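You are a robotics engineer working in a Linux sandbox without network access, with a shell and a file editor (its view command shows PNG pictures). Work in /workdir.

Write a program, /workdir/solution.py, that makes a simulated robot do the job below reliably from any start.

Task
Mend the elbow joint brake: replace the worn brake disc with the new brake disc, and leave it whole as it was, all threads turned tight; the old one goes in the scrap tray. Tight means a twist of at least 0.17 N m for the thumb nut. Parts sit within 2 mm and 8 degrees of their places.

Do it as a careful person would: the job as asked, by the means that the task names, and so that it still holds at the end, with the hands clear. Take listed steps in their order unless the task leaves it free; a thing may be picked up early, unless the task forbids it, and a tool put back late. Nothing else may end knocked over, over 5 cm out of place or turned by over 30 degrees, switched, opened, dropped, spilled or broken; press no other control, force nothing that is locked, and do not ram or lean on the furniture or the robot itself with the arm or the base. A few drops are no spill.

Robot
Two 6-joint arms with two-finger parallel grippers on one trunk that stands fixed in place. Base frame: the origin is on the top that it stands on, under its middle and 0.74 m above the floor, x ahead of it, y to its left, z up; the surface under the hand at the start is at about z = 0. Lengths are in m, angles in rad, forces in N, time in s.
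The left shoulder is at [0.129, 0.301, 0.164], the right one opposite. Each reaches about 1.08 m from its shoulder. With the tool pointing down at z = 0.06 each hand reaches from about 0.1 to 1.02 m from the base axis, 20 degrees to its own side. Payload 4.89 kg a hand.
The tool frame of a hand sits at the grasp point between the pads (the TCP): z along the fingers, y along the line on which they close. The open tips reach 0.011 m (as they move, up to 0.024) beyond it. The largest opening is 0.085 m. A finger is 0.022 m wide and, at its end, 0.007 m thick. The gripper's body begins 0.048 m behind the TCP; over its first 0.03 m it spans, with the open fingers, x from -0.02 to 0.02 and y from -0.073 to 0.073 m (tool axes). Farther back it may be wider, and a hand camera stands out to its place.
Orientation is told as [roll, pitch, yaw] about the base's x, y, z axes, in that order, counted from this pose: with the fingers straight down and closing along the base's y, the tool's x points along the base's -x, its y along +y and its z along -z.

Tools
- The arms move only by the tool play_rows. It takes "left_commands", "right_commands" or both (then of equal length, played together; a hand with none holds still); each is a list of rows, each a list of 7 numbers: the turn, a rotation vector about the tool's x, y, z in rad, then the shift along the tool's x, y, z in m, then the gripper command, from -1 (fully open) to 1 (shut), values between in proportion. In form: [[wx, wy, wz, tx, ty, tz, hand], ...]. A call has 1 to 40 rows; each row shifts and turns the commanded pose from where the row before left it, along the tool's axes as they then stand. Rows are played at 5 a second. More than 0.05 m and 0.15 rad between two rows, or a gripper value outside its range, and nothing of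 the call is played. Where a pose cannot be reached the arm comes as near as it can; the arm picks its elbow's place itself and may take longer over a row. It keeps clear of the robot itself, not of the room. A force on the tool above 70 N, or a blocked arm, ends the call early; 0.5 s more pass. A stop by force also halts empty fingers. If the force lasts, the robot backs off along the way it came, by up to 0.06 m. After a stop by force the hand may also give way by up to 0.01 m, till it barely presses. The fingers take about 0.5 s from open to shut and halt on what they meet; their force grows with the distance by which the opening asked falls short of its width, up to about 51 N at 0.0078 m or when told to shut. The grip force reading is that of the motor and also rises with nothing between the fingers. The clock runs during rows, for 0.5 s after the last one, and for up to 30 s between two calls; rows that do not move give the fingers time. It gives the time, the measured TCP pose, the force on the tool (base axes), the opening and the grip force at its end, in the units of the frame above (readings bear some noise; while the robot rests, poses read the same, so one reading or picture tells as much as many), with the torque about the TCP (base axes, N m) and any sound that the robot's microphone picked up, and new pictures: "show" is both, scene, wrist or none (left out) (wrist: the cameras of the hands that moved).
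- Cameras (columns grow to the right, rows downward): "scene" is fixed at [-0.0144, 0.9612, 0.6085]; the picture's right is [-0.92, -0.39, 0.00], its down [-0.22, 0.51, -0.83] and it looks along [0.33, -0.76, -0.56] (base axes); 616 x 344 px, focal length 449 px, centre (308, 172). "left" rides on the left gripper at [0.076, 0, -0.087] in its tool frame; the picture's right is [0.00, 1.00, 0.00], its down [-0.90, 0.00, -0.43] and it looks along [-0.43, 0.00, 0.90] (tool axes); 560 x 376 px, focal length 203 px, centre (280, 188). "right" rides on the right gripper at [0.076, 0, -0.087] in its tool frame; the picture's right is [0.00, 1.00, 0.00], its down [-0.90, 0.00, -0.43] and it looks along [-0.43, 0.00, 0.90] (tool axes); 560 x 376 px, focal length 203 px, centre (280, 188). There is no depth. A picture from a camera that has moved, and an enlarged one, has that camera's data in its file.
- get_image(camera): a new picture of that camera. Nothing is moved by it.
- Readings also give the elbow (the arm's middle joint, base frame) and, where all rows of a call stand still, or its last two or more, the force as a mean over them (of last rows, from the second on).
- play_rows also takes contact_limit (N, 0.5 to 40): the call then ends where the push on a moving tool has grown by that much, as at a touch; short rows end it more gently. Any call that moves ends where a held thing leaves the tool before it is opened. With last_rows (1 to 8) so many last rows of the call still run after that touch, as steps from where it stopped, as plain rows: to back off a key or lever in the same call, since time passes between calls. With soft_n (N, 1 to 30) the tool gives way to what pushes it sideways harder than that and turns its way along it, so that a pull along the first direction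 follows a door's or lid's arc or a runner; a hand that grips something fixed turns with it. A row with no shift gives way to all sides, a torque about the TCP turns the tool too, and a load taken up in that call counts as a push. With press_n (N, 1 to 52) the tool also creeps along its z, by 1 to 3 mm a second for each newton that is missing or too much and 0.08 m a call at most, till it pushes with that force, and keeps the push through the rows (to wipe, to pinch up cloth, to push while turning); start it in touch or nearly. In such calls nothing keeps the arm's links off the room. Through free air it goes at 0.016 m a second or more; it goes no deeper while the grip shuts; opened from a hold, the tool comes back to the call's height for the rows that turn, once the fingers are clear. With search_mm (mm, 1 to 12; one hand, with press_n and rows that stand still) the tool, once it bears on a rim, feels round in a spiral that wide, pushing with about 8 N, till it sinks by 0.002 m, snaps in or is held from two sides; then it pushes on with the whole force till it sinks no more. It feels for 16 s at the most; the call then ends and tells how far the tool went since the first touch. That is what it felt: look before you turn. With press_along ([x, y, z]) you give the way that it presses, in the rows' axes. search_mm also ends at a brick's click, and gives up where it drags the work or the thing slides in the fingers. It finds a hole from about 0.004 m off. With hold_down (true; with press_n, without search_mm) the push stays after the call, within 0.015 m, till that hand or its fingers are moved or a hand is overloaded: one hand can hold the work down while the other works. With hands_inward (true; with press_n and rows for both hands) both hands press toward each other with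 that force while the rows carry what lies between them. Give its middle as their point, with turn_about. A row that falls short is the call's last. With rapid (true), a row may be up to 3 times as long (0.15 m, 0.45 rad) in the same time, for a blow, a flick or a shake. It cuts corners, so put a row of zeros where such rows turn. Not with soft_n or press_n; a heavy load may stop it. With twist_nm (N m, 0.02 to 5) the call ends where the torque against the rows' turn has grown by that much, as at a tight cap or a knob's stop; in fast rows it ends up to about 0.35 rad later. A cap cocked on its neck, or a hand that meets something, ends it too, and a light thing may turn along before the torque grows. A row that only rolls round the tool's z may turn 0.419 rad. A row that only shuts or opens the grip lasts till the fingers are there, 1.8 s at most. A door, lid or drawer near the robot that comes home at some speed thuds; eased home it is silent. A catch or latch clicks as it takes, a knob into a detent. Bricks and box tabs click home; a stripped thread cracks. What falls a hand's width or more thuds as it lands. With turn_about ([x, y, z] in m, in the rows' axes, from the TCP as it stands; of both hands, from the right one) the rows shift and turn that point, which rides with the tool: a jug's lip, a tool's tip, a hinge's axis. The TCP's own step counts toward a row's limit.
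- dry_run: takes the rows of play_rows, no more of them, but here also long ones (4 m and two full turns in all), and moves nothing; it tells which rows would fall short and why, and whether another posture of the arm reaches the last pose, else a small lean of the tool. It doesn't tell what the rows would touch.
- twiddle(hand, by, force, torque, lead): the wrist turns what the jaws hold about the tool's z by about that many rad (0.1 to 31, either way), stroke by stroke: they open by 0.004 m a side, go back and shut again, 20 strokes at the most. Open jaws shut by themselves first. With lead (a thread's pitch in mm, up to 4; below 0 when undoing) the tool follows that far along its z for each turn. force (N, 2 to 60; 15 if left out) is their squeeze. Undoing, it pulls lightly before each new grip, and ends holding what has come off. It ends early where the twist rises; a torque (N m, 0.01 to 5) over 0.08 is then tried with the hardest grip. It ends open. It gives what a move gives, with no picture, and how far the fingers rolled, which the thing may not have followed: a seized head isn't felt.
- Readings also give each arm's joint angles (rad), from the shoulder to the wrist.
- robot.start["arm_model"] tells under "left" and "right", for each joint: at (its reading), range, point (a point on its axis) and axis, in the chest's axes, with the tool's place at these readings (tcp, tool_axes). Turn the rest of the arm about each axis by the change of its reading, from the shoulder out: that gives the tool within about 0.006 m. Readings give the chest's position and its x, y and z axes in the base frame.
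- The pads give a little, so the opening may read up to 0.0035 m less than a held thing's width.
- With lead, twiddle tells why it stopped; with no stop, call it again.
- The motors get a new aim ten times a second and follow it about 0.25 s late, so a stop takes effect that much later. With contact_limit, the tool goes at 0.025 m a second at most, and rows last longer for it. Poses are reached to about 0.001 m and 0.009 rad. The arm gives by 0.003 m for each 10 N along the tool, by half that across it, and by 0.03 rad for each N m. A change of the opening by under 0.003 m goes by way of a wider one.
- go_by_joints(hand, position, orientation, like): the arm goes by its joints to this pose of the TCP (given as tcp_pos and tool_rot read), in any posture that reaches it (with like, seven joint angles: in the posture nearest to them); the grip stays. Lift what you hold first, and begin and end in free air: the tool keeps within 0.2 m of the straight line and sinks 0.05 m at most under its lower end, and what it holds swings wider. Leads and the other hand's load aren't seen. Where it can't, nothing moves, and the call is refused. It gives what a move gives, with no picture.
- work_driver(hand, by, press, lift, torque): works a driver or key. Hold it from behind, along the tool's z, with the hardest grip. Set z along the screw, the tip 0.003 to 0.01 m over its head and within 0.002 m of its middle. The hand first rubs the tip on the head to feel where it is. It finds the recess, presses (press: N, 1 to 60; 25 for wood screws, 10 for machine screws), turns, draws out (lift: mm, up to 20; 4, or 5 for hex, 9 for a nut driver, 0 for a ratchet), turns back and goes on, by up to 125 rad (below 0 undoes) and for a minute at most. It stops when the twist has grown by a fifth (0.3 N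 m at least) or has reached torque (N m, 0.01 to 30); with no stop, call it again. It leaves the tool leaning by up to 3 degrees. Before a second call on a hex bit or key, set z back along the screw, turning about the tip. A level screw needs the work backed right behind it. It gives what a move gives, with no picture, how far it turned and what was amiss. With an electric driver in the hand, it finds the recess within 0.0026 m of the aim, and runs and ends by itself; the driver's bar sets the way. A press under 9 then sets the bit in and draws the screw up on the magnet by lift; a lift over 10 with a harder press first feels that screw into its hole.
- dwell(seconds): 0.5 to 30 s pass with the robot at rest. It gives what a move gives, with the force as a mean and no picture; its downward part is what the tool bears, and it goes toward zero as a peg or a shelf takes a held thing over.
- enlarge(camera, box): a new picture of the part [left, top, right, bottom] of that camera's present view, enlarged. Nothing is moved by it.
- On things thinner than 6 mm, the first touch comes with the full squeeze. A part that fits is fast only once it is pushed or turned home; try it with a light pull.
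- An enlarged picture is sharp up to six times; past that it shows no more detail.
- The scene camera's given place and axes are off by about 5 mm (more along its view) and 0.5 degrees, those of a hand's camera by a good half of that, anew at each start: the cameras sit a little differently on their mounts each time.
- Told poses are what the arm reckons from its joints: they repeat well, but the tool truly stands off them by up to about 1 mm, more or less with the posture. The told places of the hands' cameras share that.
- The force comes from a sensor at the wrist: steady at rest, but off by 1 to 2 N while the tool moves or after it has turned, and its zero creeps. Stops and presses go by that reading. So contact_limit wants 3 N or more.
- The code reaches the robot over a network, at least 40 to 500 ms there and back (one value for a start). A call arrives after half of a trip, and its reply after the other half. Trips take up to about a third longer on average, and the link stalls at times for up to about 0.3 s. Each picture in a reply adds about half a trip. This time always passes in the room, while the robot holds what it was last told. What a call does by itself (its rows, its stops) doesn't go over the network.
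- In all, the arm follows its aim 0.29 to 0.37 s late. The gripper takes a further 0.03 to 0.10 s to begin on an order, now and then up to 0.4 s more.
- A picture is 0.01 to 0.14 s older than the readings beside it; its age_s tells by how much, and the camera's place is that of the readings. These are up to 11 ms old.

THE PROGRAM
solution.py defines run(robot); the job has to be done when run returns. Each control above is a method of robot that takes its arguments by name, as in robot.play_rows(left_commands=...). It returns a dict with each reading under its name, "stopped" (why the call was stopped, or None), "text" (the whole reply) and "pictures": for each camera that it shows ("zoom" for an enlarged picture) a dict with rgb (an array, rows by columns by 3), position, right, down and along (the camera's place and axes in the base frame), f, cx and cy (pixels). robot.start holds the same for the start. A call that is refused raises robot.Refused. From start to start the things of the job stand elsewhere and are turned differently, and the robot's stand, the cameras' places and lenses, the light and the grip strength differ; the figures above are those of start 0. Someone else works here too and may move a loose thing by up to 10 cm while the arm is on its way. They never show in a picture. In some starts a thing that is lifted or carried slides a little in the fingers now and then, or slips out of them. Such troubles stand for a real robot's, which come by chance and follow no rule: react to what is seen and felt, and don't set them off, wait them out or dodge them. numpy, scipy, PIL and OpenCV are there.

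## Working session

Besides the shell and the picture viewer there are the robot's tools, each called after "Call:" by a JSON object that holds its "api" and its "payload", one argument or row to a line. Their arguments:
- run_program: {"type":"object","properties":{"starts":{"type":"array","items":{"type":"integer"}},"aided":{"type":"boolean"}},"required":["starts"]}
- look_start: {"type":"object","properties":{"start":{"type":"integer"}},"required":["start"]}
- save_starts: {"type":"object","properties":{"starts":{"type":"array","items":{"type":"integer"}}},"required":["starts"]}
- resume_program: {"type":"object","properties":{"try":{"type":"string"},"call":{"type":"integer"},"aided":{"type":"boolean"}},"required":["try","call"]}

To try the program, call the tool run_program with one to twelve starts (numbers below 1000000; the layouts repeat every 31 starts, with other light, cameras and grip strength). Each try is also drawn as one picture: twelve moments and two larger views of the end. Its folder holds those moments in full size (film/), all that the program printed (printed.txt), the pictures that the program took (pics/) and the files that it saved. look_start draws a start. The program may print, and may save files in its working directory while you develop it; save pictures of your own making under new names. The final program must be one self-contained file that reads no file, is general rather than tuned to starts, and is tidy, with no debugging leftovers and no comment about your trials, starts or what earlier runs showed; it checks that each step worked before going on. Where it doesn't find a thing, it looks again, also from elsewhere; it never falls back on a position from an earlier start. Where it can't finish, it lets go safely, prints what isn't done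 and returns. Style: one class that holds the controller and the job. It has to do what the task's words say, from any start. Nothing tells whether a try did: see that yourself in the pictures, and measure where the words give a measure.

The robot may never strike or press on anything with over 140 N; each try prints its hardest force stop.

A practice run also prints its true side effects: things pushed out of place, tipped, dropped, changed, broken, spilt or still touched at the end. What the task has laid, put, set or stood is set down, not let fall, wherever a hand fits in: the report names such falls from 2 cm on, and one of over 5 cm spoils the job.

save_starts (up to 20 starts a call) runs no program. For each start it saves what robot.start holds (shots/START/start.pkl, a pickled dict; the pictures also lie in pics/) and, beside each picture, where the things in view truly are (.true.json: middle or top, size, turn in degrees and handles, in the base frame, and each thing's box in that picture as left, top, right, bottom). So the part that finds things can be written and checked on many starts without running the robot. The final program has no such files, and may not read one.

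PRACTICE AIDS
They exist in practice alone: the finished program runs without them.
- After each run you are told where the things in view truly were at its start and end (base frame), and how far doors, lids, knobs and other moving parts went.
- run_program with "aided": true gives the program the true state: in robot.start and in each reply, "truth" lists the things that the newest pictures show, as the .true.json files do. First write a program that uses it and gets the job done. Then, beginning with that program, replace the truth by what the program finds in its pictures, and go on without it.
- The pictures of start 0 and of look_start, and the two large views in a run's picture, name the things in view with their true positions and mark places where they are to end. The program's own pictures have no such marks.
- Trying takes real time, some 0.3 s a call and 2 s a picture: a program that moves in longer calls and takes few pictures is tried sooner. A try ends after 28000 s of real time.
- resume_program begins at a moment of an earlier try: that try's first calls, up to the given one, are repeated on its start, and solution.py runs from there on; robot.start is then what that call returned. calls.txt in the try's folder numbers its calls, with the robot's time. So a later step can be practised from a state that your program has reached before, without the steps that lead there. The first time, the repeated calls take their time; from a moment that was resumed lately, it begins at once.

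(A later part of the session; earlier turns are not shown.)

Call:
{"api": "run_program", "payload": {
  "starts": [33,34,37,38,42,44,48,49,66,67,71,76],
  "aided": true
}}

```text
start 33: the program ran to its end; ended at 1785 s after 1009 calls; force stops 0; side effects: none; picture: runs/029_start33/film.png
truly, at the start (base frame, m): new brake disc middle [0.156, 0.148, 0.008], turned 178.0 degrees; joint cover middle [0.273, 0.275, 0.083], turned -90.0 degrees; scrap top [0.286, 0.521, 0.004], turned -98.0 degrees; legend plate middle [0.308, -0.01, 0.018], turned -90.0 degrees; leaflet middle [0.526, 0.467, 0.133], turned -84.0 degrees; red contact block middle [0.213, -0.02, 0.022], turned -90.0 degrees; cable gland middle [0.306, -0.102, 0.01], turned -75.0 degrees; green contact block middle [0.213, -0.065, 0.022], turned -90.0 degrees; red contact block middle [0.213, -0.11, 0.022], turned -90.0 degrees; scrap tray middle [0.286, 0.521, 0.011], turned -98.0 degrees; leaflet middle [0.572, -0.265, 0.133], turned -90.0 degrees
truly, at the end (base frame, m): joint cover middle [0.273, 0.275, 0.083], turned -90.0 degrees; worn brake disc middle [0.285, 0.514, 0.012], turned 56.0 degrees; scrap top [0.286, 0.521, 0.004], turned -98.0 degrees; legend plate middle [0.308, -0.01, 0.018], turned -90.0 degrees; cable gland middle [0.306, -0.102, 0.01], turned -75.0 degrees; leaflet middle [0.572, -0.265, 0.133], turned -90.0 degrees; green contact block middle [0.213, -0.065, 0.022], turned -90.0 degrees; red contact block middle [0.213, -0.11, 0.022], turned -90.0 degrees; red contact block middle [0.213, -0.02, 0.022], turned -90.0 degrees
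remove: (induced) the first thumb nut slipped
remove: (induced) the second thumb nut slipped
mount: the new disc slipped out of the fingers
fasten: (induced) the first thumb nut slipped
fasten: the first thumb nut slipped out of the fingers
fasten: the first thumb nut slipped out of the fingers

start 34: the program ran to its end; ended at 995 s after 605 calls; force stops 0; side effects: none; picture: runs/029_start34/film.png
truly, at the start (base frame, m): new brake disc middle [0.397, 0.372, 0.008], turned -172.0 degrees; joint cover middle [0.323, 0.225, 0.083], turned -90.0 degrees; scrap top [0.331, 0.51, 0.004], turned -122.0 degrees; scrap tray middle [0.331, 0.51, 0.011], turned -122.0 degrees; leaflet middle [0.611, 0.412, 0.133], turned -94.0 degrees; legend plate middle [0.358, -0.06, 0.018], turned -90.0 degrees; red contact block middle [0.263, -0.07, 0.022], turned -90.0 degrees; cable gland middle [0.356, -0.152, 0.01], turned -75.0 degrees; green contact block middle [0.263, -0.115, 0.022], turned -90.0 degrees
truly, at the end (base frame, m): new brake disc middle [0.323, 0.225, 0.058], turned -150.0 degrees; joint cover middle [0.323, 0.225, 0.083], turned -92.0 degrees; worn brake disc middle [0.329, 0.506, 0.012], turned 43.0 degrees; scrap top [0.331, 0.51, 0.004], turned -122.0 degrees; legend plate middle [0.358, -0.06, 0.018], turned -90.0 degrees; cable gland middle [0.356, -0.152, 0.01], turned -75.0 degrees; red contact block middle [0.263, -0.07, 0.022], turned -90.0 degrees; green contact block middle [0.263, -0.115, 0.022], turned -90.0 degrees; red contact block middle [0.263, -0.16, 0.022], turned -90.0 degrees; leaflet middle [0.622, -0.315, 0.133], turned -90.0 degrees
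remove: the cover slipped out of the fingers

start 37: the program crashed; ended at 1387 s after 641 calls; force stops 0; side effects: br worn was dropped, not set down; picture: runs/029_start37/film.png
truly, at the start (base frame, m): new brake disc middle [0.364, 0.134, 0.008], turned -130.0 degrees; joint cover middle [0.273, 0.275, 0.083], turned -90.0 degrees; scrap top [0.263, 0.436, 0.004], turned 71.0 degrees; leaflet middle [0.533, 0.391, 0.133], turned -94.0 degrees; legend plate middle [0.308, -0.01, 0.018], turned -90.0 degrees; scrap tray middle [0.263, 0.436, 0.011], turned 71.0 degrees; red contact block middle [0.213, -0.02, 0.022], turned -90.0 degrees; cable gland middle [0.306, -0.102, 0.01], turned -75.0 degrees; green contact block middle [0.213, -0.065, 0.022], turned -90.0 degrees; red contact block middle [0.213, -0.11, 0.022], turned -90.0 degrees; leaflet middle [0.572, -0.265, 0.133], turned -90.0 degrees
truly, at the end (base frame, m): new brake disc middle [0.364, 0.134, 0.008], turned -130.0 degrees; brake magnet middle [0.153, 0.015, 0.012], turned -75.0 degrees; thumb nut middle [0.373, 0.255, 0.008], turned -145.0 degrees; thumb nut middle [0.274, 0.155, 0.008], turned -96.0 degrees; joint cover middle [0.113, 0.195, 0.039], turned -17.0 degrees; worn brake disc middle [0.067, 0.301, 0.028], turned 146.0 degrees; scrap top [0.263, 0.436, 0.004], turned 71.0 degrees; scrap tray middle [0.263, 0.436, 0.011], turned 71.0 degrees; leaflet middle [0.533, 0.391, 0.133], turned -94.0 degrees; legend plate middle [0.308, -0.01, 0.018], turned -90.0 degrees; red contact block middle [0.213, -0.02, 0.022], turned -90.0 degrees
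  ret = ret.dtype.type(ret / rcount)
Traceback (most recent call last):
  File "solution.py", line 1532, in run
    try: d.run()
         ~~~~~^^
  File "solution.py", line 1404, in run
    self.attempt(*steps[0][1:])
    ~~~~~~~~~~~~^^^^^^^^^^^^^^^
  File "solution.py", line 1490, in attempt
    r=super().attempt(wrapped,*a); s.done+=1; return r
  File "solution.py", line 1365, in attempt
    return step(*arguments)
  File "solution.py", line 1487, in wrapped
    try: return step(*a)
                ~~~~^^^^
  File "solution.py", line 1273, in scrap
    self.find(disc)
    ~~~~~~~~~^^^^^^
  File "solution.py", line 901, in find
    else self.find_lying(part)):
         ~~~~~~~~~~~~~~~^^^^^^
  File "solution.py", line 938, in find_lying
    pose, match = max((pose, match), self.examine(part, place), key=lambda f: f[1])
                                     ~~~~~~~~~~~~^^^^^^^^^^^^^
  File "solution.py", line 952, in examine
    return self.fit_any_way(close_ups, part, closer[0][0]) if closer else (place, 0)
           ~~~~~~~~~~~~~~~~^^^^^^^^^^^^^^^^^^^^^^^^^^^^^^^
  File "solution.py", line 1464, in fit_any_way
    t=time.process_time(); pose,share=super().fit_any_way(pictures,part,place); mid=s.compose(pose,part.height/2*s.Z)
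                                      ~~~~~~~~~~~~~~~~~~~^^^^^^^^^^^^^^^^^^^^^
  File "solution.py", line 687, in fit_any_way
    pose = max(spins, key=lambda spin: self.sweep(
  File "solution.py", line 687, in <lambda>
    pose = max(spins, key=lambda spin: self.sweep(
                                       ~~~~~~~~~~^
  File "solution.py", line 603, in sweep
    stride = round(picture['f'] / np.linalg.norm(middle - picture['position']) * spacing)
ValueError: cannot convert float NaN to integer

start 38: the program ran to its end; ended at 1393 s after 827 calls; force stops 0; side effects: none; picture: runs/029_start38/film.png
truly, at the start (base frame, m): new brake disc middle [0.148, 0.073, 0.008], turned 142.0 degrees; joint cover middle [0.323, 0.225, 0.083], turned -90.0 degrees; scrap top [0.274, 0.433, 0.004], turned -129.0 degrees; leaflet middle [0.591, 0.357, 0.133], turned -95.0 degrees; legend plate middle [0.358, -0.06, 0.018], turned -90.0 degrees; cable gland middle [0.356, -0.152, 0.01], turned -75.0 degrees; scrap tray middle [0.274, 0.433, 0.011], turned -129.0 degrees; red contact block middle [0.263, -0.07, 0.022], turned -90.0 degrees; leaflet middle [0.622, -0.315, 0.133], turned -90.0 degrees
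truly, at the end (base frame, m): joint cover middle [0.323, 0.225, 0.083], turned -90.0 degrees; worn brake disc middle [0.273, 0.431, 0.012], turned 156.0 degrees; scrap top [0.274, 0.433, 0.004], turned -129.0 degrees; legend plate middle [0.358, -0.06, 0.018], turned -90.0 degrees; cable gland middle [0.356, -0.152, 0.01], turned -75.0 degrees; red contact block middle [0.263, -0.07, 0.022], turned -90.0 degrees; green contact block middle [0.263, -0.115, 0.022], turned -90.0 degrees; red contact block middle [0.263, -0.16, 0.022], turned -90.0 degrees; leaflet middle [0.622, -0.315, 0.133], turned -90.0 degrees
remove: (induced) the first thumb nut slipped
scrap: (induced) the worn disc slipped
scrap: (induced) the worn disc slipped

start 42: the program ran to its end; ended at 1454 s after 878 calls; force stops 0; side effects: none; picture: runs/029_start42/film.png
truly, at the start (base frame, m): new brake disc middle [0.207, 0.232, 0.008], turned -98.0 degrees; joint cover middle [0.323, 0.225, 0.083], turned -90.0 degrees; scrap top [0.286, 0.399, 0.004], turned -63.0 degrees; legend plate middle [0.358, -0.06, 0.018], turned -90.0 degrees; red contact block middle [0.263, -0.07, 0.022], turned -90.0 degrees; leaflet middle [0.597, 0.381, 0.133], turned -100.0 degrees; green contact block middle [0.263, -0.115, 0.022], turned -90.0 degrees; cable gland middle [0.356, -0.152, 0.01], turned -75.0 degrees; red contact block middle [0.263, -0.16, 0.022], turned -90.0 degrees; scrap tray middle [0.286, 0.399, 0.011], turned -63.0 degrees
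truly, at the end (base frame, m): joint cover middle [0.323, 0.225, 0.083], turned -90.0 degrees; worn brake disc middle [0.285, 0.4, 0.012], turned -114.0 degrees; scrap top [0.286, 0.399, 0.004], turned -63.0 degrees; legend plate middle [0.358, -0.06, 0.018], turned -90.0 degrees; cable gland middle [0.356, -0.152, 0.01], turned -75.0 degrees; red contact block middle [0.263, -0.07, 0.022], turned -90.0 degrees; green contact block middle [0.263, -0.115, 0.022], turned -90.0 degrees; red contact block middle [0.263, -0.16, 0.022], turned -90.0 degrees; leaflet middle [0.622, -0.315, 0.133], turned -90.0 degrees
remove: (induced) the cover slipped
remove: (induced) the second thumb nut slipped
mount: (induced) the magnet slipped
fasten: the first thumb nut has not taken the thread
fasten: the fingers did not close on the first thumb nut

start 44: the program ran to its end; ended at 1339 s after 795 calls; force stops 0; side effects: none; picture: runs/029_start44/film.png
truly, at the start (base frame, m): new brake disc middle [0.272, 0.408, 0.008], turned 5.0 degrees; joint cover middle [0.323, 0.225, 0.083], turned -90.0 degrees; scrap top [0.357, 0.524, 0.004], turned -88.0 degrees; scrap tray middle [0.357, 0.524, 0.011], turned -88.0 degrees; legend plate middle [0.358, -0.06, 0.018], turned -90.0 degrees; red contact block middle [0.263, -0.07, 0.022], turned -90.0 degrees; green contact block middle [0.263, -0.115, 0.022], turned -90.0 degrees; cable gland middle [0.356, -0.152, 0.01], turned -75.0 degrees; red contact block middle [0.263, -0.16, 0.022], turned -90.0 degrees; leaflet middle [0.626, 0.269, 0.133], turned -93.0 degrees
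truly, at the end (base frame, m): joint cover middle [0.323, 0.225, 0.083], turned -89.0 degrees; worn brake disc middle [0.356, 0.523, 0.012], turned 44.0 degrees; scrap top [0.357, 0.524, 0.004], turned -88.0 degrees; legend plate middle [0.358, -0.06, 0.018], turned -90.0 degrees; cable gland middle [0.356, -0.152, 0.01], turned -75.0 degrees; red contact block middle [0.263, -0.07, 0.022], turned -90.0 degrees; green contact block middle [0.263, -0.115, 0.022], turned -90.0 degrees; red contact block middle [0.263, -0.16, 0.022], turned -90.0 degrees; leaflet middle [0.622, -0.315, 0.133], turned -90.0 degrees
remove: (induced) the cover slipped
remove: (induced) the first thumb nut slipped
remove: the second thumb nut slipped out of the fingers
mount: (induced) the new disc slipped

start 48: the program ran to its end; ended at 1086 s after 626 calls; force stops 0; side effects: none; picture: runs/029_start48/film.png
truly, at the start (base frame, m): new brake disc middle [0.215, 0.422, 0.008], turned -165.0 degrees; joint cover middle [0.273, 0.275, 0.083], turned -90.0 degrees; scrap top [0.235, 0.584, 0.004], turned -111.0 degrees; legend plate middle [0.308, -0.01, 0.018], turned -90.0 degrees; leaflet middle [0.478, 0.392, 0.133], turned -98.0 degrees; cable gland middle [0.306, -0.102, 0.01], turned -75.0 degrees; red contact block middle [0.213, -0.02, 0.022], turned -90.0 degrees; green contact block middle [0.213, -0.065, 0.022], turned -90.0 degrees; red contact block middle [0.213, -0.11, 0.022], turned -90.0 degrees; leaflet middle [0.572, -0.265, 0.133], turned -90.0 degrees; scrap tray middle [0.235, 0.584, 0.011], turned -111.0 degrees
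truly, at the end (base frame, m): new brake disc middle [0.215, 0.422, 0.008], turned -165.0 degrees; brake magnet middle [0.273, 0.275, 0.07], turned -90.0 degrees; thumb nut middle [0.273, 0.155, 0.008], turned -98.0 degrees; thumb nut middle [0.366, 0.32, 0.014], turned -134.0 degrees; joint cover middle [0.113, 0.195, 0.039], turned -18.0 degrees; worn brake disc middle [0.273, 0.275, 0.058], turned -90.0 degrees; scrap top [0.235, 0.584, 0.004], turned -111.0 degrees; legend plate middle [0.308, -0.01, 0.018], turned -90.0 degrees; cable gland middle [0.306, -0.102, 0.01], turned -75.0 degrees; leaflet middle [0.572, -0.265, 0.133], turned -90.0 degrees; green contact block middle [0.213, -0.065, 0.022], turned -90.0 degrees; red contact block middle [0.213, -0.11, 0.022], turned -90.0 degrees; red contact block middle [0.213, -0.02, 0.022], turned -90.0 degrees
remove: (induced) the second thumb nut slipped
remove: no hand can get at the second thumb nut
remove: the right arm fell short of its pose: out of reach
remove: the right arm fell short of its pose: out of reach
remove: the right arm fell short of its pose: out of reach
remove: the right arm fell short of its pose: out of reach
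remove: the right arm fell short of its pose: out of reach
remove: the right arm fell short of its pose: out of reach
remove: the right arm fell short of its pose: out of reach
remove: the right arm fell short of its pose: out of reach
remove: the right arm fell short of its pose: out of reach
remove: the right arm fell short of its pose: out of reach
Stopped: the right arm fell short of its pose: out of reach. Not done: take off the second thumb nut; take off the magnet; put the worn disc in the scrap tray; find the shaft; fit the new disc; fit the magnet; screw on the first thumb nut; screw on the second thumb nut; fit the cover

start 49: the program ran to its end; ended at 1465 s after 775 calls; force stops 0; side effects: none; picture: runs/029_start49/film.png
truly, at the start (base frame, m): new brake disc middle [0.216, 0.105, 0.008], turned 57.0 degrees; joint cover middle [0.323, 0.225, 0.083], turned -90.0 degrees; scrap top [0.336, 0.448, 0.004], turned -87.0 degrees; leaflet middle [0.558, 0.36, 0.133], turned -75.0 degrees; legend plate middle [0.358, -0.06, 0.018], turned -90.0 degrees; red contact block middle [0.263, -0.07, 0.022], turned -90.0 degrees; green contact block middle [0.263, -0.115, 0.022], turned -90.0 degrees; cable gland middle [0.356, -0.152, 0.01], turned -75.0 degrees; scrap tray middle [0.336, 0.448, 0.011], turned -87.0 degrees; red contact block middle [0.263, -0.16, 0.022], turned -90.0 degrees
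truly, at the end (base frame, m): joint cover middle [0.323, 0.225, 0.083], turned -87.0 degrees; worn brake disc middle [0.335, 0.446, 0.012], turned -116.0 degrees; scrap top [0.336, 0.448, 0.004], turned -87.0 degrees; legend plate middle [0.358, -0.06, 0.018], turned -90.0 degrees; cable gland middle [0.356, -0.152, 0.01], turned -75.0 degrees; red contact block middle [0.263, -0.07, 0.022], turned -90.0 degrees; green contact block middle [0.263, -0.115, 0.022], turned -90.0 degrees; red contact block middle [0.263, -0.16, 0.022], turned -90.0 degrees; leaflet middle [0.622, -0.315, 0.133], turned -90.0 degrees
remove: (induced) the cover slipped
mount: (induced) the new disc slipped
fasten: (induced) the first thumb nut slipped

start 66: the program ran to its end; ended at 973 s after 617 calls; force stops 0; side effects: none; picture: runs/029_start66/film.png
truly, at the start (base frame, m): new brake disc middle [0.132, 0.106, 0.008], turned 127.0 degrees; joint cover middle [0.323, 0.225, 0.083], turned -90.0 degrees; scrap top [0.333, 0.458, 0.004], turned -72.0 degrees; legend plate middle [0.358, -0.06, 0.018], turned -90.0 degrees; leaflet middle [0.587, 0.431, 0.133], turned -82.0 degrees; scrap tray middle [0.333, 0.458, 0.011], turned -72.0 degrees; cable gland middle [0.356, -0.152, 0.01], turned -75.0 degrees; leaflet middle [0.622, -0.315, 0.133], turned -90.0 degrees; red contact block middle [0.263, -0.07, 0.022], turned -90.0 degrees; green contact block middle [0.263, -0.115, 0.022], turned -90.0 degrees
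truly, at the end (base frame, m): new brake disc middle [0.323, 0.225, 0.058], turned 150.0 degrees; joint cover middle [0.323, 0.225, 0.083], turned -90.0 degrees; worn brake disc middle [0.333, 0.455, 0.012], turned -116.0 degrees; scrap top [0.332, 0.458, 0.004], turned -72.0 degrees; legend plate middle [0.358, -0.06, 0.018], turned -90.0 degrees; cable gland middle [0.356, -0.152, 0.01], turned -75.0 degrees; red contact block middle [0.263, -0.07, 0.022], turned -90.0 degrees; green contact block middle [0.263, -0.115, 0.022], turned -90.0 degrees; red contact block middle [0.263, -0.16, 0.022], turned -90.0 degrees; leaflet middle [0.622, -0.315, 0.133], turned -90.0 degrees
remove: (induced) the magnet slipped
fasten: (induced) the second thumb nut slipped

start 67: the program ran to its end; ended at 1244 s after 719 calls; force stops 0; side effects: none; picture: runs/029_start67/film.png
truly, at the start (base frame, m): new brake disc middle [0.105, 0.146, 0.008], turned 75.0 degrees; joint cover middle [0.273, 0.175, 0.083], turned -90.0 degrees; scrap top [0.231, 0.427, 0.004], turned -106.0 degrees; leaflet middle [0.538, 0.364, 0.133], turned -83.0 degrees; legend plate middle [0.308, -0.11, 0.018], turned -90.0 degrees; scrap tray middle [0.231, 0.427, 0.011], turned -106.0 degrees; cable gland middle [0.306, -0.202, 0.01], turned -75.0 degrees
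truly, at the end (base frame, m): joint cover middle [0.273, 0.175, 0.083], turned -90.0 degrees; worn brake disc middle [0.231, 0.425, 0.012], turned -111.0 degrees; scrap top [0.231, 0.427, 0.004], turned -106.0 degrees; legend plate middle [0.308, -0.11, 0.018], turned -90.0 degrees; cable gland middle [0.306, -0.202, 0.01], turned -75.0 degrees; red contact block middle [0.213, -0.12, 0.022], turned -90.0 degrees; green contact block middle [0.213, -0.165, 0.022], turned -90.0 degrees; red contact block middle [0.213, -0.21, 0.022], turned -90.0 degrees; leaflet middle [0.572, -0.365, 0.133], turned -90.0 degrees
remove: (induced) the second thumb nut slipped
remove: (induced) the magnet slipped

start 71: the program ran to its end; ended at 6596 s after 2553 calls; force stops 0; side effects: none; picture: runs/029_start71/film.png
truly, at the start (base frame, m): new brake disc middle [0.107, 0.149, 0.008], turned -149.0 degrees; joint cover middle [0.273, 0.275, 0.083], turned -90.0 degrees; scrap top [0.263, 0.467, 0.004], turned -108.0 degrees; legend plate middle [0.308, -0.01, 0.018], turned -90.0 degrees; cable gland middle [0.306, -0.102, 0.01], turned -75.0 degrees; leaflet middle [0.572, -0.265, 0.133], turned -90.0 degrees; red contact block middle [0.213, -0.02, 0.022], turned -90.0 degrees; green contact block middle [0.213, -0.065, 0.022], turned -90.0 degrees; leaflet middle [0.504, 0.361, 0.133], turned -106.0 degrees; red contact block middle [0.213, -0.11, 0.022], turned -90.0 degrees; scrap tray middle [0.263, 0.467, 0.011], turned -108.0 degrees
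truly, at the end (base frame, m): new brake disc middle [0.105, 0.153, 0.008], turned -149.0 degrees; brake magnet middle [0.273, 0.275, 0.07], turned -90.0 degrees; thumb nut middle [0.273, 0.311, 0.09], turned -90.0 degrees; thumb nut middle [0.273, 0.239, 0.09], turned -90.0 degrees; joint cover middle [0.109, 0.019, 0.053], turned 157.0 degrees; worn brake disc middle [0.273, 0.275, 0.058], turned -90.0 degrees; scrap top [0.263, 0.467, 0.004], turned -108.0 degrees; legend plate middle [0.308, -0.01, 0.018], turned -90.0 degrees; cable gland middle [0.306, -0.102, 0.01], turned -75.0 degrees; leaflet middle [0.572, -0.265, 0.133], turned -90.0 degrees; green contact block middle [0.213, -0.065, 0.022], turned -90.0 degrees; red contact block middle [0.213, -0.11, 0.022], turned -90.0 degrees; red contact block middle [0.213, -0.02, 0.022], turned -90.0 degrees
remove: (induced) the cover slipped
remove: the fingers did not close on the cover
remove: the fingers did not close on the cover
remove: the fingers did not close on the cover
remove: the fingers did not close on the cover
remove: the fingers did not close on the cover
remove: the fingers did not close on the cover
remove: the fingers did not close on the cover
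remove: the fingers did not close on the cover
remove: the fingers did not close on the cover
remove: the fingers did not close on the cover
remove: the fingers did not close on the cover
Stopped: the fingers did not close on the cover. Not done: take off the cover; find the brake; take off the first thumb nut; take off the second thumb nut; take off the magnet; put the worn disc in the scrap tray; find the shaft; fit the new disc; fit the magnet; screw on the first thumb nut; screw on the second thumb nut; fit the cover

start 76: the program ran to its end; ended at 1155 s after 821 calls; force stops 0; side effects: none; picture: runs/029_start76/film.png
truly, at the start (base frame, m): new brake disc middle [0.203, 0.298, 0.008], turned 36.0 degrees; joint cover middle [0.323, 0.225, 0.083], turned -90.0 degrees; scrap top [0.314, 0.482, 0.004], turned -106.0 degrees; leaflet middle [0.559, 0.393, 0.133], turned -83.0 degrees; legend plate middle [0.358, -0.06, 0.018], turned -90.0 degrees; scrap tray middle [0.314, 0.482, 0.011], turned -106.0 degrees; red contact block middle [0.263, -0.07, 0.022], turned -90.0 degrees; green contact block middle [0.263, -0.115, 0.022], turned -90.0 degrees; cable gland middle [0.356, -0.152, 0.01], turned -75.0 degrees; red contact block middle [0.263, -0.16, 0.022], turned -90.0 degrees
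truly, at the end (base frame, m): new brake disc middle [0.323, 0.225, 0.058], turned 150.0 degrees; joint cover middle [0.323, 0.225, 0.083], turned -90.0 degrees; worn brake disc middle [0.312, 0.476, 0.012], turned -52.0 degrees; scrap top [0.314, 0.492, 0.004], turned -103.0 degrees; legend plate middle [0.358, -0.06, 0.018], turned -90.0 degrees; cable gland middle [0.356, -0.152, 0.01], turned -75.0 degrees; red contact block middle [0.263, -0.07, 0.022], turned -90.0 degrees; green contact block middle [0.263, -0.115, 0.022], turned -90.0 degrees; red contact block middle [0.263, -0.16, 0.022], turned -90.0 degrees; leaflet middle [0.622, -0.315, 0.133], turned -90.0 degrees
remove: (induced) the second thumb nut slipped
scrap: (induced) the worn disc slipped
mount: (induced) the new disc slipped
mount: the magnet is not where it was expected
```

```bash
cd /workdir; echo == 37; cat runs/029_start37/printed.txt | head -8 | cut -c1-200; grep -E "MISHAP|DROP|PINCH|LAID|ANY" runs/029_start37/log.txt | cut -c1-190; echo == 48; awk '/DROP/{f=1} f' runs/029_start48/log.txt | cut -c1-230 | grep -vE "examine/travel|find_lying/travel" | head -60
```

```text
== 37
scrap: (induced) the worn disc slipped
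scrap: no hand can get at the worn disc
scrap: no hand can get at the worn disc
scrap: no hand can get at the worn disc
solution.py:602: RuntimeWarning: Mean of empty slice.
  middle = guess[:3] + (0, 0, edges[..., 2].mean())
numpy/_core/_methods.py:144: RuntimeWarning: invalid value encountered in scalar divide
  ret = ret.dtype.type(ret / rcount)
DROP worn disc from joint [-3.0, 90.0, 109.0] TRUE [0.067, 0.301, 0.028] y146.0 t90 [-0.005, 0.061]
MISHAP call 227 (induced) the worn disc slipped
   ANY 259 worn disc from [66.0, 304.0, -4.0] mid [68.9, 301.4, 27.0] tilt 95 share 0.07 21.0s TRUE [0.067, 0.301, 0.028] y146.0 t90 [-0.005, 0.061]
   ANY 283 worn disc from [150.0, 226.0, -1.0] mid [152.8, 226.5, 31.0] tilt 105 share 0.02 21.7s TRUE [0.067, 0.301, 0.028] y146.0 t90 [-0.005, 0.061]
   ANY 295 worn disc from [148.0, 430.0, 5.0] mid [138.1, 446.2, 26.1] tilt 87 share 0.03 21.4s TRUE [0.067, 0.301, 0.028] y146.0 t90 [-0.005, 0.061]
   ANY 322 worn disc from [156.0, 220.0, 5.0] mid [174.5, 228.4, 33.7] tilt 70 share 0.05 20.4s TRUE [0.067, 0.301, 0.028] y146.0 t90 [-0.005, 0.061]
   ANY 334 worn disc from [68.0, 306.0, -4.0] mid [66.6, 300.8, 26.0] tilt 91 share 0.08 20.5s TRUE [0.067, 0.301, 0.028] y146.0 t90 [-0.005, 0.061]
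   ANY 346 worn disc from [140.0, 232.0, -4.0] mid [139.0, 237.8, 8.8] tilt 171 share 0.02 21.3s TRUE [0.067, 0.301, 0.028] y146.0 t90 [-0.005, 0.061]
   ANY 358 worn disc from [158.0, 200.0, -4.0] mid [163.8, 194.0, 29.8] tilt 103 share 0.02 21.1s TRUE [0.067, 0.301, 0.028] y146.0 t90 [-0.005, 0.061]
MISHAP call 382 no hand can get at the worn disc
   ANY 407 worn disc from [71.0, 308.0, 5.0] mid [66.6, 300.6, 26.5] tilt 89 share 0.11 21.2s TRUE [0.067, 0.301, 0.028] y146.0 t90 [-0.005, 0.061]
   ANY 419 worn disc from [155.0, 218.0, -1.0] mid [172.9, 230.4, 35.0] tilt 69 share 0.04 19.5s TRUE [0.067, 0.301, 0.028] y146.0 t90 [-0.005, 0.061]
   ANY 431 worn disc from [282.0, 284.0, 93.0] mid [263.4, 301.1, 113.6] tilt 120 share 0.03 18.2s TRUE [0.067, 0.301, 0.028] y146.0 t90 [-0.005, 0.061]
   ANY 443 worn disc from [187.0, 222.0, 8.0] mid [171.4, 221.7, 26.5] tilt 79 share 0.02 19.1s TRUE [0.067, 0.301, 0.028] y146.0 t90 [-0.005, 0.061]
MISHAP call 463 no hand can get at the worn disc
   ANY 488 worn disc from [69.0, 305.0, -1.0] mid [66.6, 300.7, 26.2] tilt 90 share 0.07 21.0s TRUE [0.067, 0.301, 0.028] y146.0 t90 [-0.005, 0.061]
   ANY 500 worn disc from [157.0, 219.0, 2.0] mid [169.0, 234.6, 36.5] tilt 70 share 0.04 19.4s TRUE [0.067, 0.301, 0.028] y146.0 t90 [-0.005, 0.061]
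   ANY 512 worn disc from [290.0, 290.0, 63.0] mid [288.9, 303.2, 75.4] tilt 45 share 0.02 18.8s TRUE [0.067, 0.301, 0.028] y146.0 t90 [-0.005, 0.061]
   ANY 524 worn disc from [187.0, 219.0, 17.0] mid [184.2, 223.5, 24.5] tilt 33 share 0.02 20.4s TRUE [0.067, 0.301, 0.028] y146.0 t90 [-0.005, 0.061]
   ANY 551 worn disc from [125.0, 229.0, 20.0] mid [113.9, 239.2, 28.2] tilt 90 share 0.03 21.9s TRUE [0.067, 0.301, 0.028] y146.0 t90 [-0.005, 0.061]
   ANY 563 worn disc from [157.0, 199.0, 8.0] mid [169.6, 196.5, 30.2] tilt 120 share 0.02 21.2s TRUE [0.067, 0.301, 0.028] y146.0 t90 [-0.005, 0.061]
MISHAP call 586 no hand can get at the worn disc
   ANY 611 worn disc from [71.0, 306.0, -1.0] mid [66.8, 300.6, 26.6] tilt 89 share 0.08 21.7s TRUE [0.067, 0.301, 0.028] y146.0 t90 [-0.005, 0.061]
   ANY 623 worn disc from [159.0, 218.0, -4.0] mid [165.0, 234.8, 33.0] tilt 80 share 0.02 21.6s TRUE [0.067, 0.301, 0.028] y146.0 t90 [-0.005, 0.061]
== 48
DROP second thumb nut from joint [54.0, -131.0, 169.0] TRUE [0.273, 0.155, 0.008] y-98.0 t0 [0.0, 0.015]
MISHAP call 182 (induced) the second thumb nut slipped
 183 t340 r free_hand/set_fingers n1  p=327.0,143.6,196.5 r=0.005,-0.000,1.174 F=1,-2,1 Tz=-0.02 w=46.7
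 192 t342 r find_standing/travel n1  p=326.8,143.5,218.7 r=0.006,0.001,1.174 F=1,-2,1 Tz=-0.03 w=46.7
 193 t343 r find_standing/travel n2  p=272.4,154.5,218.8 r=-0.006,-0.001,0.996 F=1,-2,2 Tz=-0.01 w=46.7
 194 t344 r travel/set_fingers n1  p=272.4,154.6,218.8 r=-0.008,0.001,0.997 F=1,-2,1 Tz=0.0 w=85.1
   FIT 196 find_standing first thumb nut [272.8, 154.2, 0.0] [0.0, 0.0, -110.6] d=[0.4, -0.5, 0.0] share 0.53 TRUE [0.273, 0.155, 0.008] y-98.0 t0 [0.0, 0.015]
   ANY 217 second thumb nut from [368.0, 320.0, 2.0] mid [365.8, 319.8, 13.0] tilt 127 share 0.15 28.9s TRUE [0.366, 0.32, 0.014] y-134.0 t125 [-0.004, 0.031]
 226 t413 r withdraw/travel n1  p=307.5,322.4,252.0 r=-0.003,0.004,-1.613 F=3,-6,4 Tz=0.0 w=85.1
 227 t417 r withdraw/travel n16  p=394.4,-75.6,350.4 r=-0.004,0.003,0.517 F=0,-3,2 Tz=0.02 w=85.1
 228 t423 l grasp/use n23  p=326.6,501.8,376.7 r=-0.005,0.002,0.792 F=-1,0,0 Tz=0.03 w=85.1
MISHAP call 228 no hand can get at the second thumb nut
 229 t425 l free_hand/set_fingers n1  p=326.8,501.9,376.6 r=-0.001,0.004,0.793 F=-1,-0,0 Tz=0.04 w=85.1
 234 t426 l withdraw/travel n1  p=326.9,501.9,396.6 r=-0.001,0.004,0.793 F=-1,-0,-0 Tz=0.01 w=85.1
 235 t432 l use/withdraw n23  p=-313.5,670.3,396.9 r=0.003,-0.003,2.848 F=-2,0,0 Tz=0.06 w=85.1
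 240 t436 r find_standing/travel n13  p=275.0,400.6,250.9 r=-0.010,-0.002,1.227 F=1,-2,1 Tz=0.04 w=85.1
 241 t441 r find_standing/travel n21 conta=8 p=275.4,400.2,167.5 r=-0.010,-0.001,1.225 F=0,0,0 Tz=0.0 w=85.1
   FIT 243 find_standing new disc [215.5, 421.0, 0.0] [0.0, 0.0, 15.1] d=[-0.5, 0.2, 0.0] share 0.66 TRUE [0.215, 0.422, 0.008] y-165.0 t0 [0.0, 0.016]
   ANY 263 second thumb nut from [367.0, 320.0, 2.0] mid [368.7, 319.7, 11.8] tilt 58 share 0.19 28.2s TRUE [0.366, 0.32, 0.014] y-134.0 t125 [-0.004, 0.031]
 272 t506 r withdraw/travel n4  p=338.5,371.3,291.2 r=-0.001,-0.003,-2.653 F=-0,1,-0 Tz=-0.02 w=85.1 right hand out of reach, approached as far as the arm can: row 4 (row 4: joint 3 at its end (1 is at the shoulder); short by 0.02
MISHAP call 272 the right arm fell short of its pose: out of reach
 273 t507 r free_hand/set_fingers n1  p=338.4,370.6,290.8 r=-0.003,0.001,-2.653 F=-1,0,-0 Tz=-0.01 w=85.1
 282 t513 r find_standing/travel n17  p=271.9,399.8,170.6 r=-0.001,-0.002,1.234 F=0,-1,1 Tz=-0.01 w=85.1
   FIT 284 find_standing new disc [215.5, 420.8, 0.0] [0.0, 0.0, 15.0] d=[-0.0, -0.3, 0.0] share 0.63 TRUE [0.215, 0.422, 0.008] y-165.0 t0 [0.0, 0.016]
   ANY 302 second thumb nut from [367.0, 319.0, -1.0] mid [365.8, 319.9, 13.1] tilt 122 share 0.19 27.0s TRUE [0.366, 0.32, 0.014] y-134.0 t125 [-0.004, 0.031]
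 311 t570 r withdraw/travel n4  p=338.7,370.4,294.4 r=0.003,-0.003,-2.648 F=-0,0,-0 Tz=-0.01 w=85.1 right hand out of reach, approached as far as the arm can: row 4 (row 4: joint 3 at its end (1 is at the shoulder); short by 0.02 
MISHAP call 311 the right arm fell short of its pose: out of reach
 312 t571 r free_hand/set_fingers n1  p=338.5,370.1,294.2 r=0.002,-0.001,-2.648 F=-0,1,0 Tz=0.02 w=85.1
 321 t576 r find_standing/travel n17  p=271.1,400.1,169.5 r=-0.002,0.006,1.234 F=0,-1,1 Tz=0.02 w=85.1
   FIT 323 find_standing new disc [215.6, 421.0, 0.0] [0.0, 0.0, 15.3] d=[0.0, 0.2, 0.0] share 0.64 TRUE [0.215, 0.422, 0.008] y-165.0 t0 [0.0, 0.016]
   ANY 343 second thumb nut from [366.0, 320.0, -1.0] mid [368.5, 319.3, 11.3] tilt 57 share 0.18 27.3s TRUE [0.366, 0.32, 0.014] y-134.0 t125 [-0.004, 0.031]
 352 t641 r withdraw/travel n4  p=337.2,370.6,294.7 r=0.003,-0.002,-2.652 F=1,-0,-0 Tz=0.01 w=85.1 right hand out of reach, approached as far as the arm can: row 4 (row 4: joint 3 at its end (1 is at the shoulder); short by 0.019 
MISHAP call 352 the right arm fell short of its pose: out of reach
 353 t642 r free_hand/set_fingers n1  p=337.2,370.3,294.3 r=0.001,-0.002,-2.652 F=0,0,-0 Tz=0.02 w=85.1
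 362 t647 r find_standing/travel n17  p=271.5,400.1,170.7 r=0.000,0.006,1.236 F=1,-1,1 Tz=0.01 w=85.1
   FIT 364 find_standing new disc [215.3, 420.6, 0.0] [0.0, 0.0, 15.2] d=[-0.2, -0.4, 0.0] share 0.65 TRUE [0.215, 0.422, 0.008] y-165.0 t0 [0.0, 0.016]
   ANY 382 second thumb nut from [367.0, 318.0, -1.0] mid [368.7, 319.5, 11.4] tilt 57 share 0.20 28.2s TRUE [0.366, 0.32, 0.014] y-134.0 t125 [-0.004, 0.031]
 391 t705 r withdraw/travel n4  p=338.1,369.6,295.7 r=0.005,0.006,-2.651 F=0,0,-0 Tz=-0.01 w=85.1 right hand out of reach, approached as far as the arm can: row 4 (row 4: joint 3 at its end (1 is at the shoulder); short by 0.019 m
MISHAP call 391 the right arm fell short of its pose: out of reach
 392 t706 r free_hand/set_fingers n1  p=338.0,369.4,295.3 r=0.004,0.008,-2.651 F=-0,0,-0 Tz=-0.01 w=85.1
 401 t712 r find_standing/travel n17  p=271.9,400.2,169.5 r=-0.002,0.001,1.236 F=1,-2,2 Tz=0.01 w=85.1
   FIT 403 find_standing new disc [215.5, 420.6, 0.0] [0.0, 0.0, 15.3] d=[0.2, -0.0, 0.0] share 0.67 TRUE [0.215, 0.422, 0.008] y-165.0 t0 [0.0, 0.016]
   ANY 421 second thumb nut from [367.0, 319.0, -1.0] mid [368.5, 319.8, 12.0] tilt 57 share 0.20 27.7s TRUE [0.366, 0.32, 0.014] y-134.0 t125 [-0.004, 0.031]
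 430 t770 r withdraw/travel n4  p=338.2,370.2,295.6 r=0.004,-0.003,-2.646 F=-1,0,-0 Tz=0.0 w=85.1 right hand out of reach, approached as far as the arm can: row 4 (row 4: joint 3 at its end (1 is at the shoulder); short by 0.019 m
MISHAP call 430 the right arm fell short of its pose: out of reach
 431 t771 r free_hand/set_fingers n1  p=338.1,370.0,295.1 r=0.002,-0.004,-2.646 F=-1,0,0 Tz=-0.01 w=85.1
 440 t776 r find_standing/travel n17  p=271.5,400.4,169.3 r=-0.006,-0.002,1.225 F=-0,-1,1 Tz=0.01 w=85.1
   FIT 442 find_standing new disc [215.4, 420.8, 0.0] [0.0, 0.0, 15.1] d=[-0.1, 0.1, 0.0] share 0.65 TRUE [0.215, 0.422, 0.008] y-165.0 t0 [0.0, 0.016]
   ANY 460 second thumb nut from [367.0, 319.0, -1.0] mid [368.7, 319.8, 11.7] tilt 58 share 0.21 25.0s TRUE [0.366, 0.32, 0.014] y-134.0 t125 [-0.004, 0.031]
 469 t831 r withdraw/travel n4  p=338.3,371.0,294.0 r=0.004,-0.003,-2.655 F=0,0,-1 Tz=0.01 w=85.1 right hand out of reach, approached as far as the arm can: row 4 (row 4: joint 3 at its end (1 is at the shoulder); short by 0.019 m
MISHAP call 469 the right arm fell short of its pose: out of reach
 470 t832 r free_hand/set_fingers n1  p=338.2,370.5,293.8 r=0.001,-0.002,-2.655 F=0,0,-1 Tz=0.0 w=85.1
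 479 t837 r find_standing/travel n17  p=271.4,400.4,169.6 r=-0.005,0.002,1.234 F=1,-1,0 Tz=0.0 w=85.1
   FIT 481 find_standing new disc [215.7, 421.0, 0.0] [0.0, 0.0, 15.1] d=[0.3, 0.2, 0.0] share 0.65 TRUE [0.215, 0.422, 0.008] y-165.0 t0 [0.0, 0.016]
   ANY 499 second thumb nut from [367.0, 319.0, 2.0] mid [368.7, 319.7, 11.8] tilt 58 share 0.20 24.8s TRUE [0.366, 0.32, 0.014] y-134.0 t125 [-0.004, 0.031]
 508 t892 r withdraw/travel n4  p=337.9,370.4,295.3 r=0.004,-0.003,-2.646 F=-0,1,-1 Tz=-0.01 w=85.1 right hand out of reach, approached as far as the arm can: row 4 (row 4: joint 3 at its end (1 is at the shoulder); short by 0.019
MISHAP call 508 the right arm fell short of its pose: out of reach
 509 t893 r free_hand/set_fingers n1  p=337.9,370.3,295.3 r=0.004,-0.003,-2.646 F=0,1,-1 Tz=-0.02 w=85.1
 518 t898 r find_standing/travel n17  p=272.4,400.8,169.1 r=-0.002,0.003,1.232 F=0,-1,1 Tz=0.02 w=85.1
   FIT 520 find_standing new disc [215.3, 420.9, 0.0] [0.0, 0.0, 15.2] d=[-0.4, -0.1, 0.0] share 0.65 TRUE [0.215, 0.422, 0.008] y-165.0 t0 [0.0, 0.016]
```

```bash
cd /workdir && echo == 71; grep -E "MISHAP|DROP|PINCH|LAID|ANY|go_down n" runs/029_start71/log.txt | cut -c1-190 | head -70
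```

```text
== 71
 32 t47 r grasp/go_down n8 conta=6 p=272.0,275.2,130.5 r=-0.002,-0.000,0.002 F=0,-0,-0 Tz=0.0 w=60.0
DROP cover from joint [-33.0, -64.0, 108.0] TRUE [0.139, 0.113, 0.039] y121.0 t180 [0.0, 0.078]
MISHAP call 38 (induced) the cover slipped
   ANY 84 cover from [145.0, 121.0, -4.0] mid [138.1, 113.1, 38.2] tilt 180 share 0.23 28.0s TRUE [0.139, 0.113, 0.039] y121.0 t180 [0.0, 0.078]
 98 t139 r grasp/go_down n8 conta=6 p=127.6,62.8,77.6 r=0.164,0.497,2.830 F=0,0,-0 Tz=0.03 w=24.0
   PINCH cover w=5.3/4.5 hand tilt 30 room [63.0, 50.0]
   LAID cover tilt 90 hand 60 low 1.5 at [112.0, 15.0]
   ANY 128 cover from [108.0, 28.0, -4.0] mid [107.8, 17.2, 52.7] tilt 89 share 0.04 27.7s TRUE [0.109, 0.018, 0.053] y-23.0 t90 [-0.022, 0.127]
   ANY 142 cover from [240.0, 228.0, -4.0] mid [266.5, 256.8, 12.9] tilt 7 share 0.00 27.4s TRUE [0.109, 0.018, 0.053] y-23.0 t90 [-0.022, 0.127]
   ANY 166 cover from [302.0, 92.0, -1.0] mid [323.7, 120.7, 67.7] tilt 120 share 0.02 27.7s TRUE [0.109, 0.018, 0.053] y-23.0 t90 [-0.022, 0.127]
   ANY 193 cover from [266.0, 274.0, -4.0] mid [271.9, 274.9, 43.9] tilt 1 share 0.00 26.0s TRUE [0.109, 0.018, 0.053] y-23.0 t90 [-0.022, 0.127]
   ANY 205 cover from [118.0, 30.0, 8.0] mid [117.2, 37.5, 54.8] tilt 85 share 0.05 26.6s TRUE [0.109, 0.018, 0.053] y-23.0 t90 [-0.022, 0.127]
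   ANY 221 cover from [284.0, -266.0, -4.0] mid [294.2, -298.9, 11.7] tilt 7 share 0.00 26.7s TRUE [0.228, -0.455, 0.031] y-98.0 t0 [0.0, 0.061]
   ANY 237 cover from [130.0, 80.0, 5.0] mid [110.3, 110.9, 60.6] tilt 6 share 0.02 26.3s TRUE [0.109, 0.018, 0.053] y-23.0 t90 [-0.022, 0.127]
   ANY 258 cover from [272.0, 266.0, -4.0] mid [272.4, 275.0, 44.2] tilt 0 share 0.00 26.6s TRUE [0.109, 0.018, 0.053] y-23.0 t90 [-0.022, 0.127]
   ANY 270 cover from [116.0, 30.0, 11.0] mid [110.0, 19.2, 54.4] tilt 102 share 0.03 26.9s TRUE [0.109, 0.018, 0.053] y-23.0 t90 [-0.022, 0.127]
   ANY 286 cover from [118.0, 352.0, 11.0] mid [147.0, 333.1, 68.0] tilt 19 share 0.02 27.2s TRUE [0.109, 0.018, 0.053] y-23.0 t90 [-0.022, 0.127]
   ANY 298 cover from [270.0, 216.0, -4.0] mid [278.4, 248.4, 48.3] tilt 8 share 0.00 24.2s TRUE [0.109, 0.018, 0.053] y-23.0 t90 [-0.022, 0.127]
 313 t711 r grasp/go_down n8 conta=6 p=133.0,75.8,71.6 r=-0.569,0.234,1.150 F=-0,1,-0 Tz=0.05 w=60.4
   PINCH cover w=0.0/35.5 hand tilt 35 room [54.0, 99.0]
MISHAP call 314 the fingers did not close on the cover
   ANY 350 cover from [117.0, 29.0, 8.0] mid [116.8, 36.9, 53.5] tilt 87 share 0.06 24.6s TRUE [0.109, 0.018, 0.053] y-23.0 t90 [-0.022, 0.127]
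   ANY 366 cover from [237.0, 221.0, 11.0] mid [261.2, 246.5, 30.8] tilt 11 share 0.00 26.7s TRUE [0.109, 0.018, 0.053] y-23.0 t90 [-0.022, 0.127]
   ANY 378 cover from [39.0, -19.0, -4.0] mid [18.2, -22.2, 14.2] tilt 11 share 0.00 25.2s TRUE [0.109, 0.018, 0.053] y-23.0 t90 [-0.022, 0.127]
   ANY 423 cover from [266.0, 274.0, -4.0] mid [272.2, 274.5, 43.9] tilt 1 share 0.00 25.8s TRUE [0.109, 0.018, 0.053] y-23.0 t90 [-0.022, 0.127]
   ANY 435 cover from [117.0, 29.0, 8.0] mid [116.9, 36.9, 53.8] tilt 86 share 0.05 28.0s TRUE [0.109, 0.018, 0.053] y-23.0 t90 [-0.022, 0.127]
   ANY 451 cover from [283.0, -267.0, -4.0] mid [275.2, -298.4, 14.4] tilt 12 share 0.00 27.2s TRUE [0.228, -0.455, 0.031] y-98.0 t0 [0.0, 0.061]
   ANY 467 cover from [71.0, -13.0, 20.0] mid [40.0, -19.7, 40.9] tilt 155 share 0.01 27.4s TRUE [0.109, 0.018, 0.053] y-23.0 t90 [-0.022, 0.127]
   ANY 490 cover from [272.0, 266.0, -4.0] mid [272.3, 275.0, 43.9] tilt 0 share 0.00 27.0s TRUE [0.109, 0.018, 0.053] y-23.0 t90 [-0.022, 0.127]
   ANY 502 cover from [115.0, 347.0, 14.0] mid [146.5, 337.1, 62.0] tilt 14 share 0.02 28.6s TRUE [0.109, 0.018, 0.053] y-23.0 t90 [-0.022, 0.127]
   ANY 514 cover from [263.0, 219.0, -4.0] mid [281.2, 241.1, 44.6] tilt 7 share 0.00 27.4s TRUE [0.109, 0.018, 0.053] y-23.0 t90 [-0.022, 0.127]
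 529 t1278 r grasp/go_down n8 conta=6 p=135.0,81.5,68.7 r=-0.913,0.375,1.151 F=0,0,0 Tz=-0.02 w=60.4
   PINCH cover w=0.0/35.5 hand tilt 57 room [37.0, 28.0]
MISHAP call 530 the fingers did not close on the cover
   ANY 566 cover from [117.0, 29.0, 8.0] mid [114.5, 32.1, 53.9] tilt 93 share 0.06 27.6s TRUE [0.109, 0.018, 0.053] y-23.0 t90 [-0.022, 0.127]
   ANY 582 cover from [243.0, 225.0, -4.0] mid [260.3, 258.4, 21.0] tilt 10 share 0.00 27.3s TRUE [0.109, 0.018, 0.053] y-23.0 t90 [-0.022, 0.127]
   ANY 594 cover from [39.0, -17.0, -4.0] mid [21.5, -24.4, 12.0] tilt 8 share 0.00 28.6s TRUE [0.109, 0.018, 0.053] y-23.0 t90 [-0.022, 0.127]
   ANY 612 cover from [69.0, 169.0, -4.0] mid [90.8, 148.2, 10.8] tilt 10 share 0.00 27.7s TRUE [0.109, 0.018, 0.053] y-23.0 t90 [-0.022, 0.127]
   ANY 641 cover from [266.0, 274.0, -4.0] mid [272.5, 275.0, 43.9] tilt 0 share 0.00 26.4s TRUE [0.109, 0.018, 0.053] y-23.0 t90 [-0.022, 0.127]
   ANY 653 cover from [117.0, 29.0, 8.0] mid [117.5, 37.5, 54.3] tilt 85 share 0.05 26.5s TRUE [0.109, 0.018, 0.053] y-23.0 t90 [-0.022, 0.127]
   ANY 669 cover from [283.0, -267.0, -4.0] mid [294.1, -299.1, 13.8] tilt 11 share 0.00 26.3s TRUE [0.228, -0.455, 0.031] y-98.0 t0 [0.0, 0.061]
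   ANY 683 cover from [75.0, -13.0, 20.0] mid [51.3, -22.6, 47.9] tilt 169 share 0.01 26.1s TRUE [0.109, 0.018, 0.053] y-23.0 t90 [-0.022, 0.127]
   ANY 706 cover from [272.0, 266.0, -4.0] mid [272.7, 275.4, 43.8] tilt 1 share 0.00 26.4s TRUE [0.109, 0.018, 0.053] y-23.0 t90 [-0.022, 0.127]
   ANY 718 cover from [117.0, 31.0, 8.0] mid [116.8, 37.4, 53.9] tilt 86 share 0.06 29.4s TRUE [0.109, 0.018, 0.053] y-23.0 t90 [-0.022, 0.127]
   ANY 730 cover from [123.0, 357.0, 8.0] mid [154.1, 355.2, 63.2] tilt 50 share 0.02 30.4s TRUE [0.109, 0.018, 0.053] y-23.0 t90 [-0.022, 0.127]
   ANY 742 cover from [269.0, 217.0, -4.0] mid [275.6, 245.2, 49.6] tilt 0 share 0.00 28.6s TRUE [0.109, 0.018, 0.053] y-23.0 t90 [-0.022, 0.127]
 757 t1909 r grasp/go_down n8 conta=6 p=136.5,76.7,62.5 r=-0.445,0.630,1.367 F=-0,-0,-0 Tz=0.02 w=60.0
   PINCH cover w=0.0/35.5 hand tilt 44 room [28.0, 72.0]
MISHAP call 758 the fingers did not close on the cover
   ANY 794 cover from [117.0, 29.0, 11.0] mid [116.4, 35.6, 53.3] tilt 88 share 0.06 28.7s TRUE [0.109, 0.018, 0.053] y-23.0 t90 [-0.022, 0.127]
   ANY 810 cover from [239.0, 221.0, 8.0] mid [261.8, 246.8, 31.5] tilt 10 share 0.00 28.9s TRUE [0.109, 0.018, 0.053] y-23.0 t90 [-0.022, 0.127]
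   ANY 822 cover from [43.0, -17.0, -4.0] mid [49.6, -1.4, 51.6] tilt 90 share 0.04 28.3s TRUE [0.109, 0.018, 0.053] y-23.0 t90 [-0.022, 0.127]
   ANY 863 cover from [266.0, 274.0, -4.0] mid [272.1, 275.0, 44.0] tilt 0 share 0.00 28.8s TRUE [0.109, 0.018, 0.053] y-23.0 t90 [-0.022, 0.127]
   ANY 875 cover from [117.0, 29.0, 11.0] mid [117.3, 37.5, 54.0] tilt 85 share 0.05 28.1s TRUE [0.109, 0.018, 0.053] y-23.0 t90 [-0.022, 0.127]
   ANY 891 cover from [283.0, -267.0, -4.0] mid [276.3, -298.2, 14.7] tilt 12 share 0.00 29.1s TRUE [0.228, -0.455, 0.031] y-98.0 t0 [0.0, 0.061]
   ANY 905 cover from [143.0, -3.0, 14.0] mid [174.6, -21.7, 64.3] tilt 9 share 0.03 29.2s TRUE [0.109, 0.018, 0.053] y-23.0 t90 [-0.022, 0.127]
   ANY 926 cover from [272.0, 266.0, -4.0] mid [272.4, 275.6, 44.4] tilt 1 share 0.00 28.4s TRUE [0.109, 0.018, 0.053] y-23.0 t90 [-0.022, 0.127]
   ANY 938 cover from [117.0, 29.0, 8.0] mid [117.3, 37.5, 54.2] tilt 86 share 0.05 27.3s TRUE [0.109, 0.018, 0.053] y-23.0 t90 [-0.022, 0.127]
   ANY 950 cover from [119.0, 351.0, 14.0] mid [145.6, 336.2, 61.0] tilt 15 share 0.02 28.7s TRUE [0.109, 0.018, 0.053] y-23.0 t90 [-0.022, 0.127]
   ANY 962 cover from [265.0, 217.0, -4.0] mid [281.9, 247.2, 41.4] tilt 2 share 0.00 29.2s TRUE [0.109, 0.018, 0.053] y-23.0 t90 [-0.022, 0.127]
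 977 t2479 r grasp/go_down n8 conta=6 p=135.4,73.5,63.4 r=-0.203,0.334,1.208 F=0,-0,0 Tz=-0.02 w=60.4
   PINCH cover w=0.0/35.5 hand tilt 22 room [33.0, 92.0]
MISHAP call 978 the fingers did not close on the cover
   ANY 1014 cover from [117.0, 29.0, 14.0] mid [116.2, 35.1, 52.6] tilt 89 share 0.06 27.8s TRUE [0.109, 0.018, 0.053] y-23.0 t90 [-0.022, 0.127]
   ANY 1030 cover from [243.0, 223.0, -4.0] mid [262.1, 254.1, 21.9] tilt 8 share 0.00 28.2s TRUE [0.109, 0.018, 0.053] y-23.0 t90 [-0.022, 0.127]
   ANY 1042 cover from [39.0, -13.0, 2.0] mid [54.3, 13.6, 54.9] tilt 10 share 0.00 27.6s TRUE [0.109, 0.018, 0.053] y-23.0 t90 [-0.022, 0.127]
   ANY 1083 cover from [266.0, 274.0, -4.0] mid [272.3, 274.9, 44.2] tilt 0 share 0.00 27.0s TRUE [0.109, 0.018, 0.053] y-23.0 t90 [-0.022, 0.127]
   ANY 1095 cover from [117.0, 29.0, 8.0] mid [116.7, 36.4, 53.2] tilt 87 share 0.05 25.7s TRUE [0.109, 0.018, 0.053] y-23.0 t90 [-0.022, 0.127]
   ANY 1111 cover from [285.0, -267.0, -4.0] mid [294.6, -299.5, 13.8] tilt 12 share 0.00 27.2s TRUE [0.228, -0.455, 0.031] y-98.0 t0 [0.0, 0.061]
   ANY 1125 cover from [131.0, 79.0, 8.0] mid [124.3, 95.7, 60.3] tilt 39 share 0.02 26.1s TRUE [0.109, 0.018, 0.053] y-23.0 t90 [-0.022, 0.127]
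```

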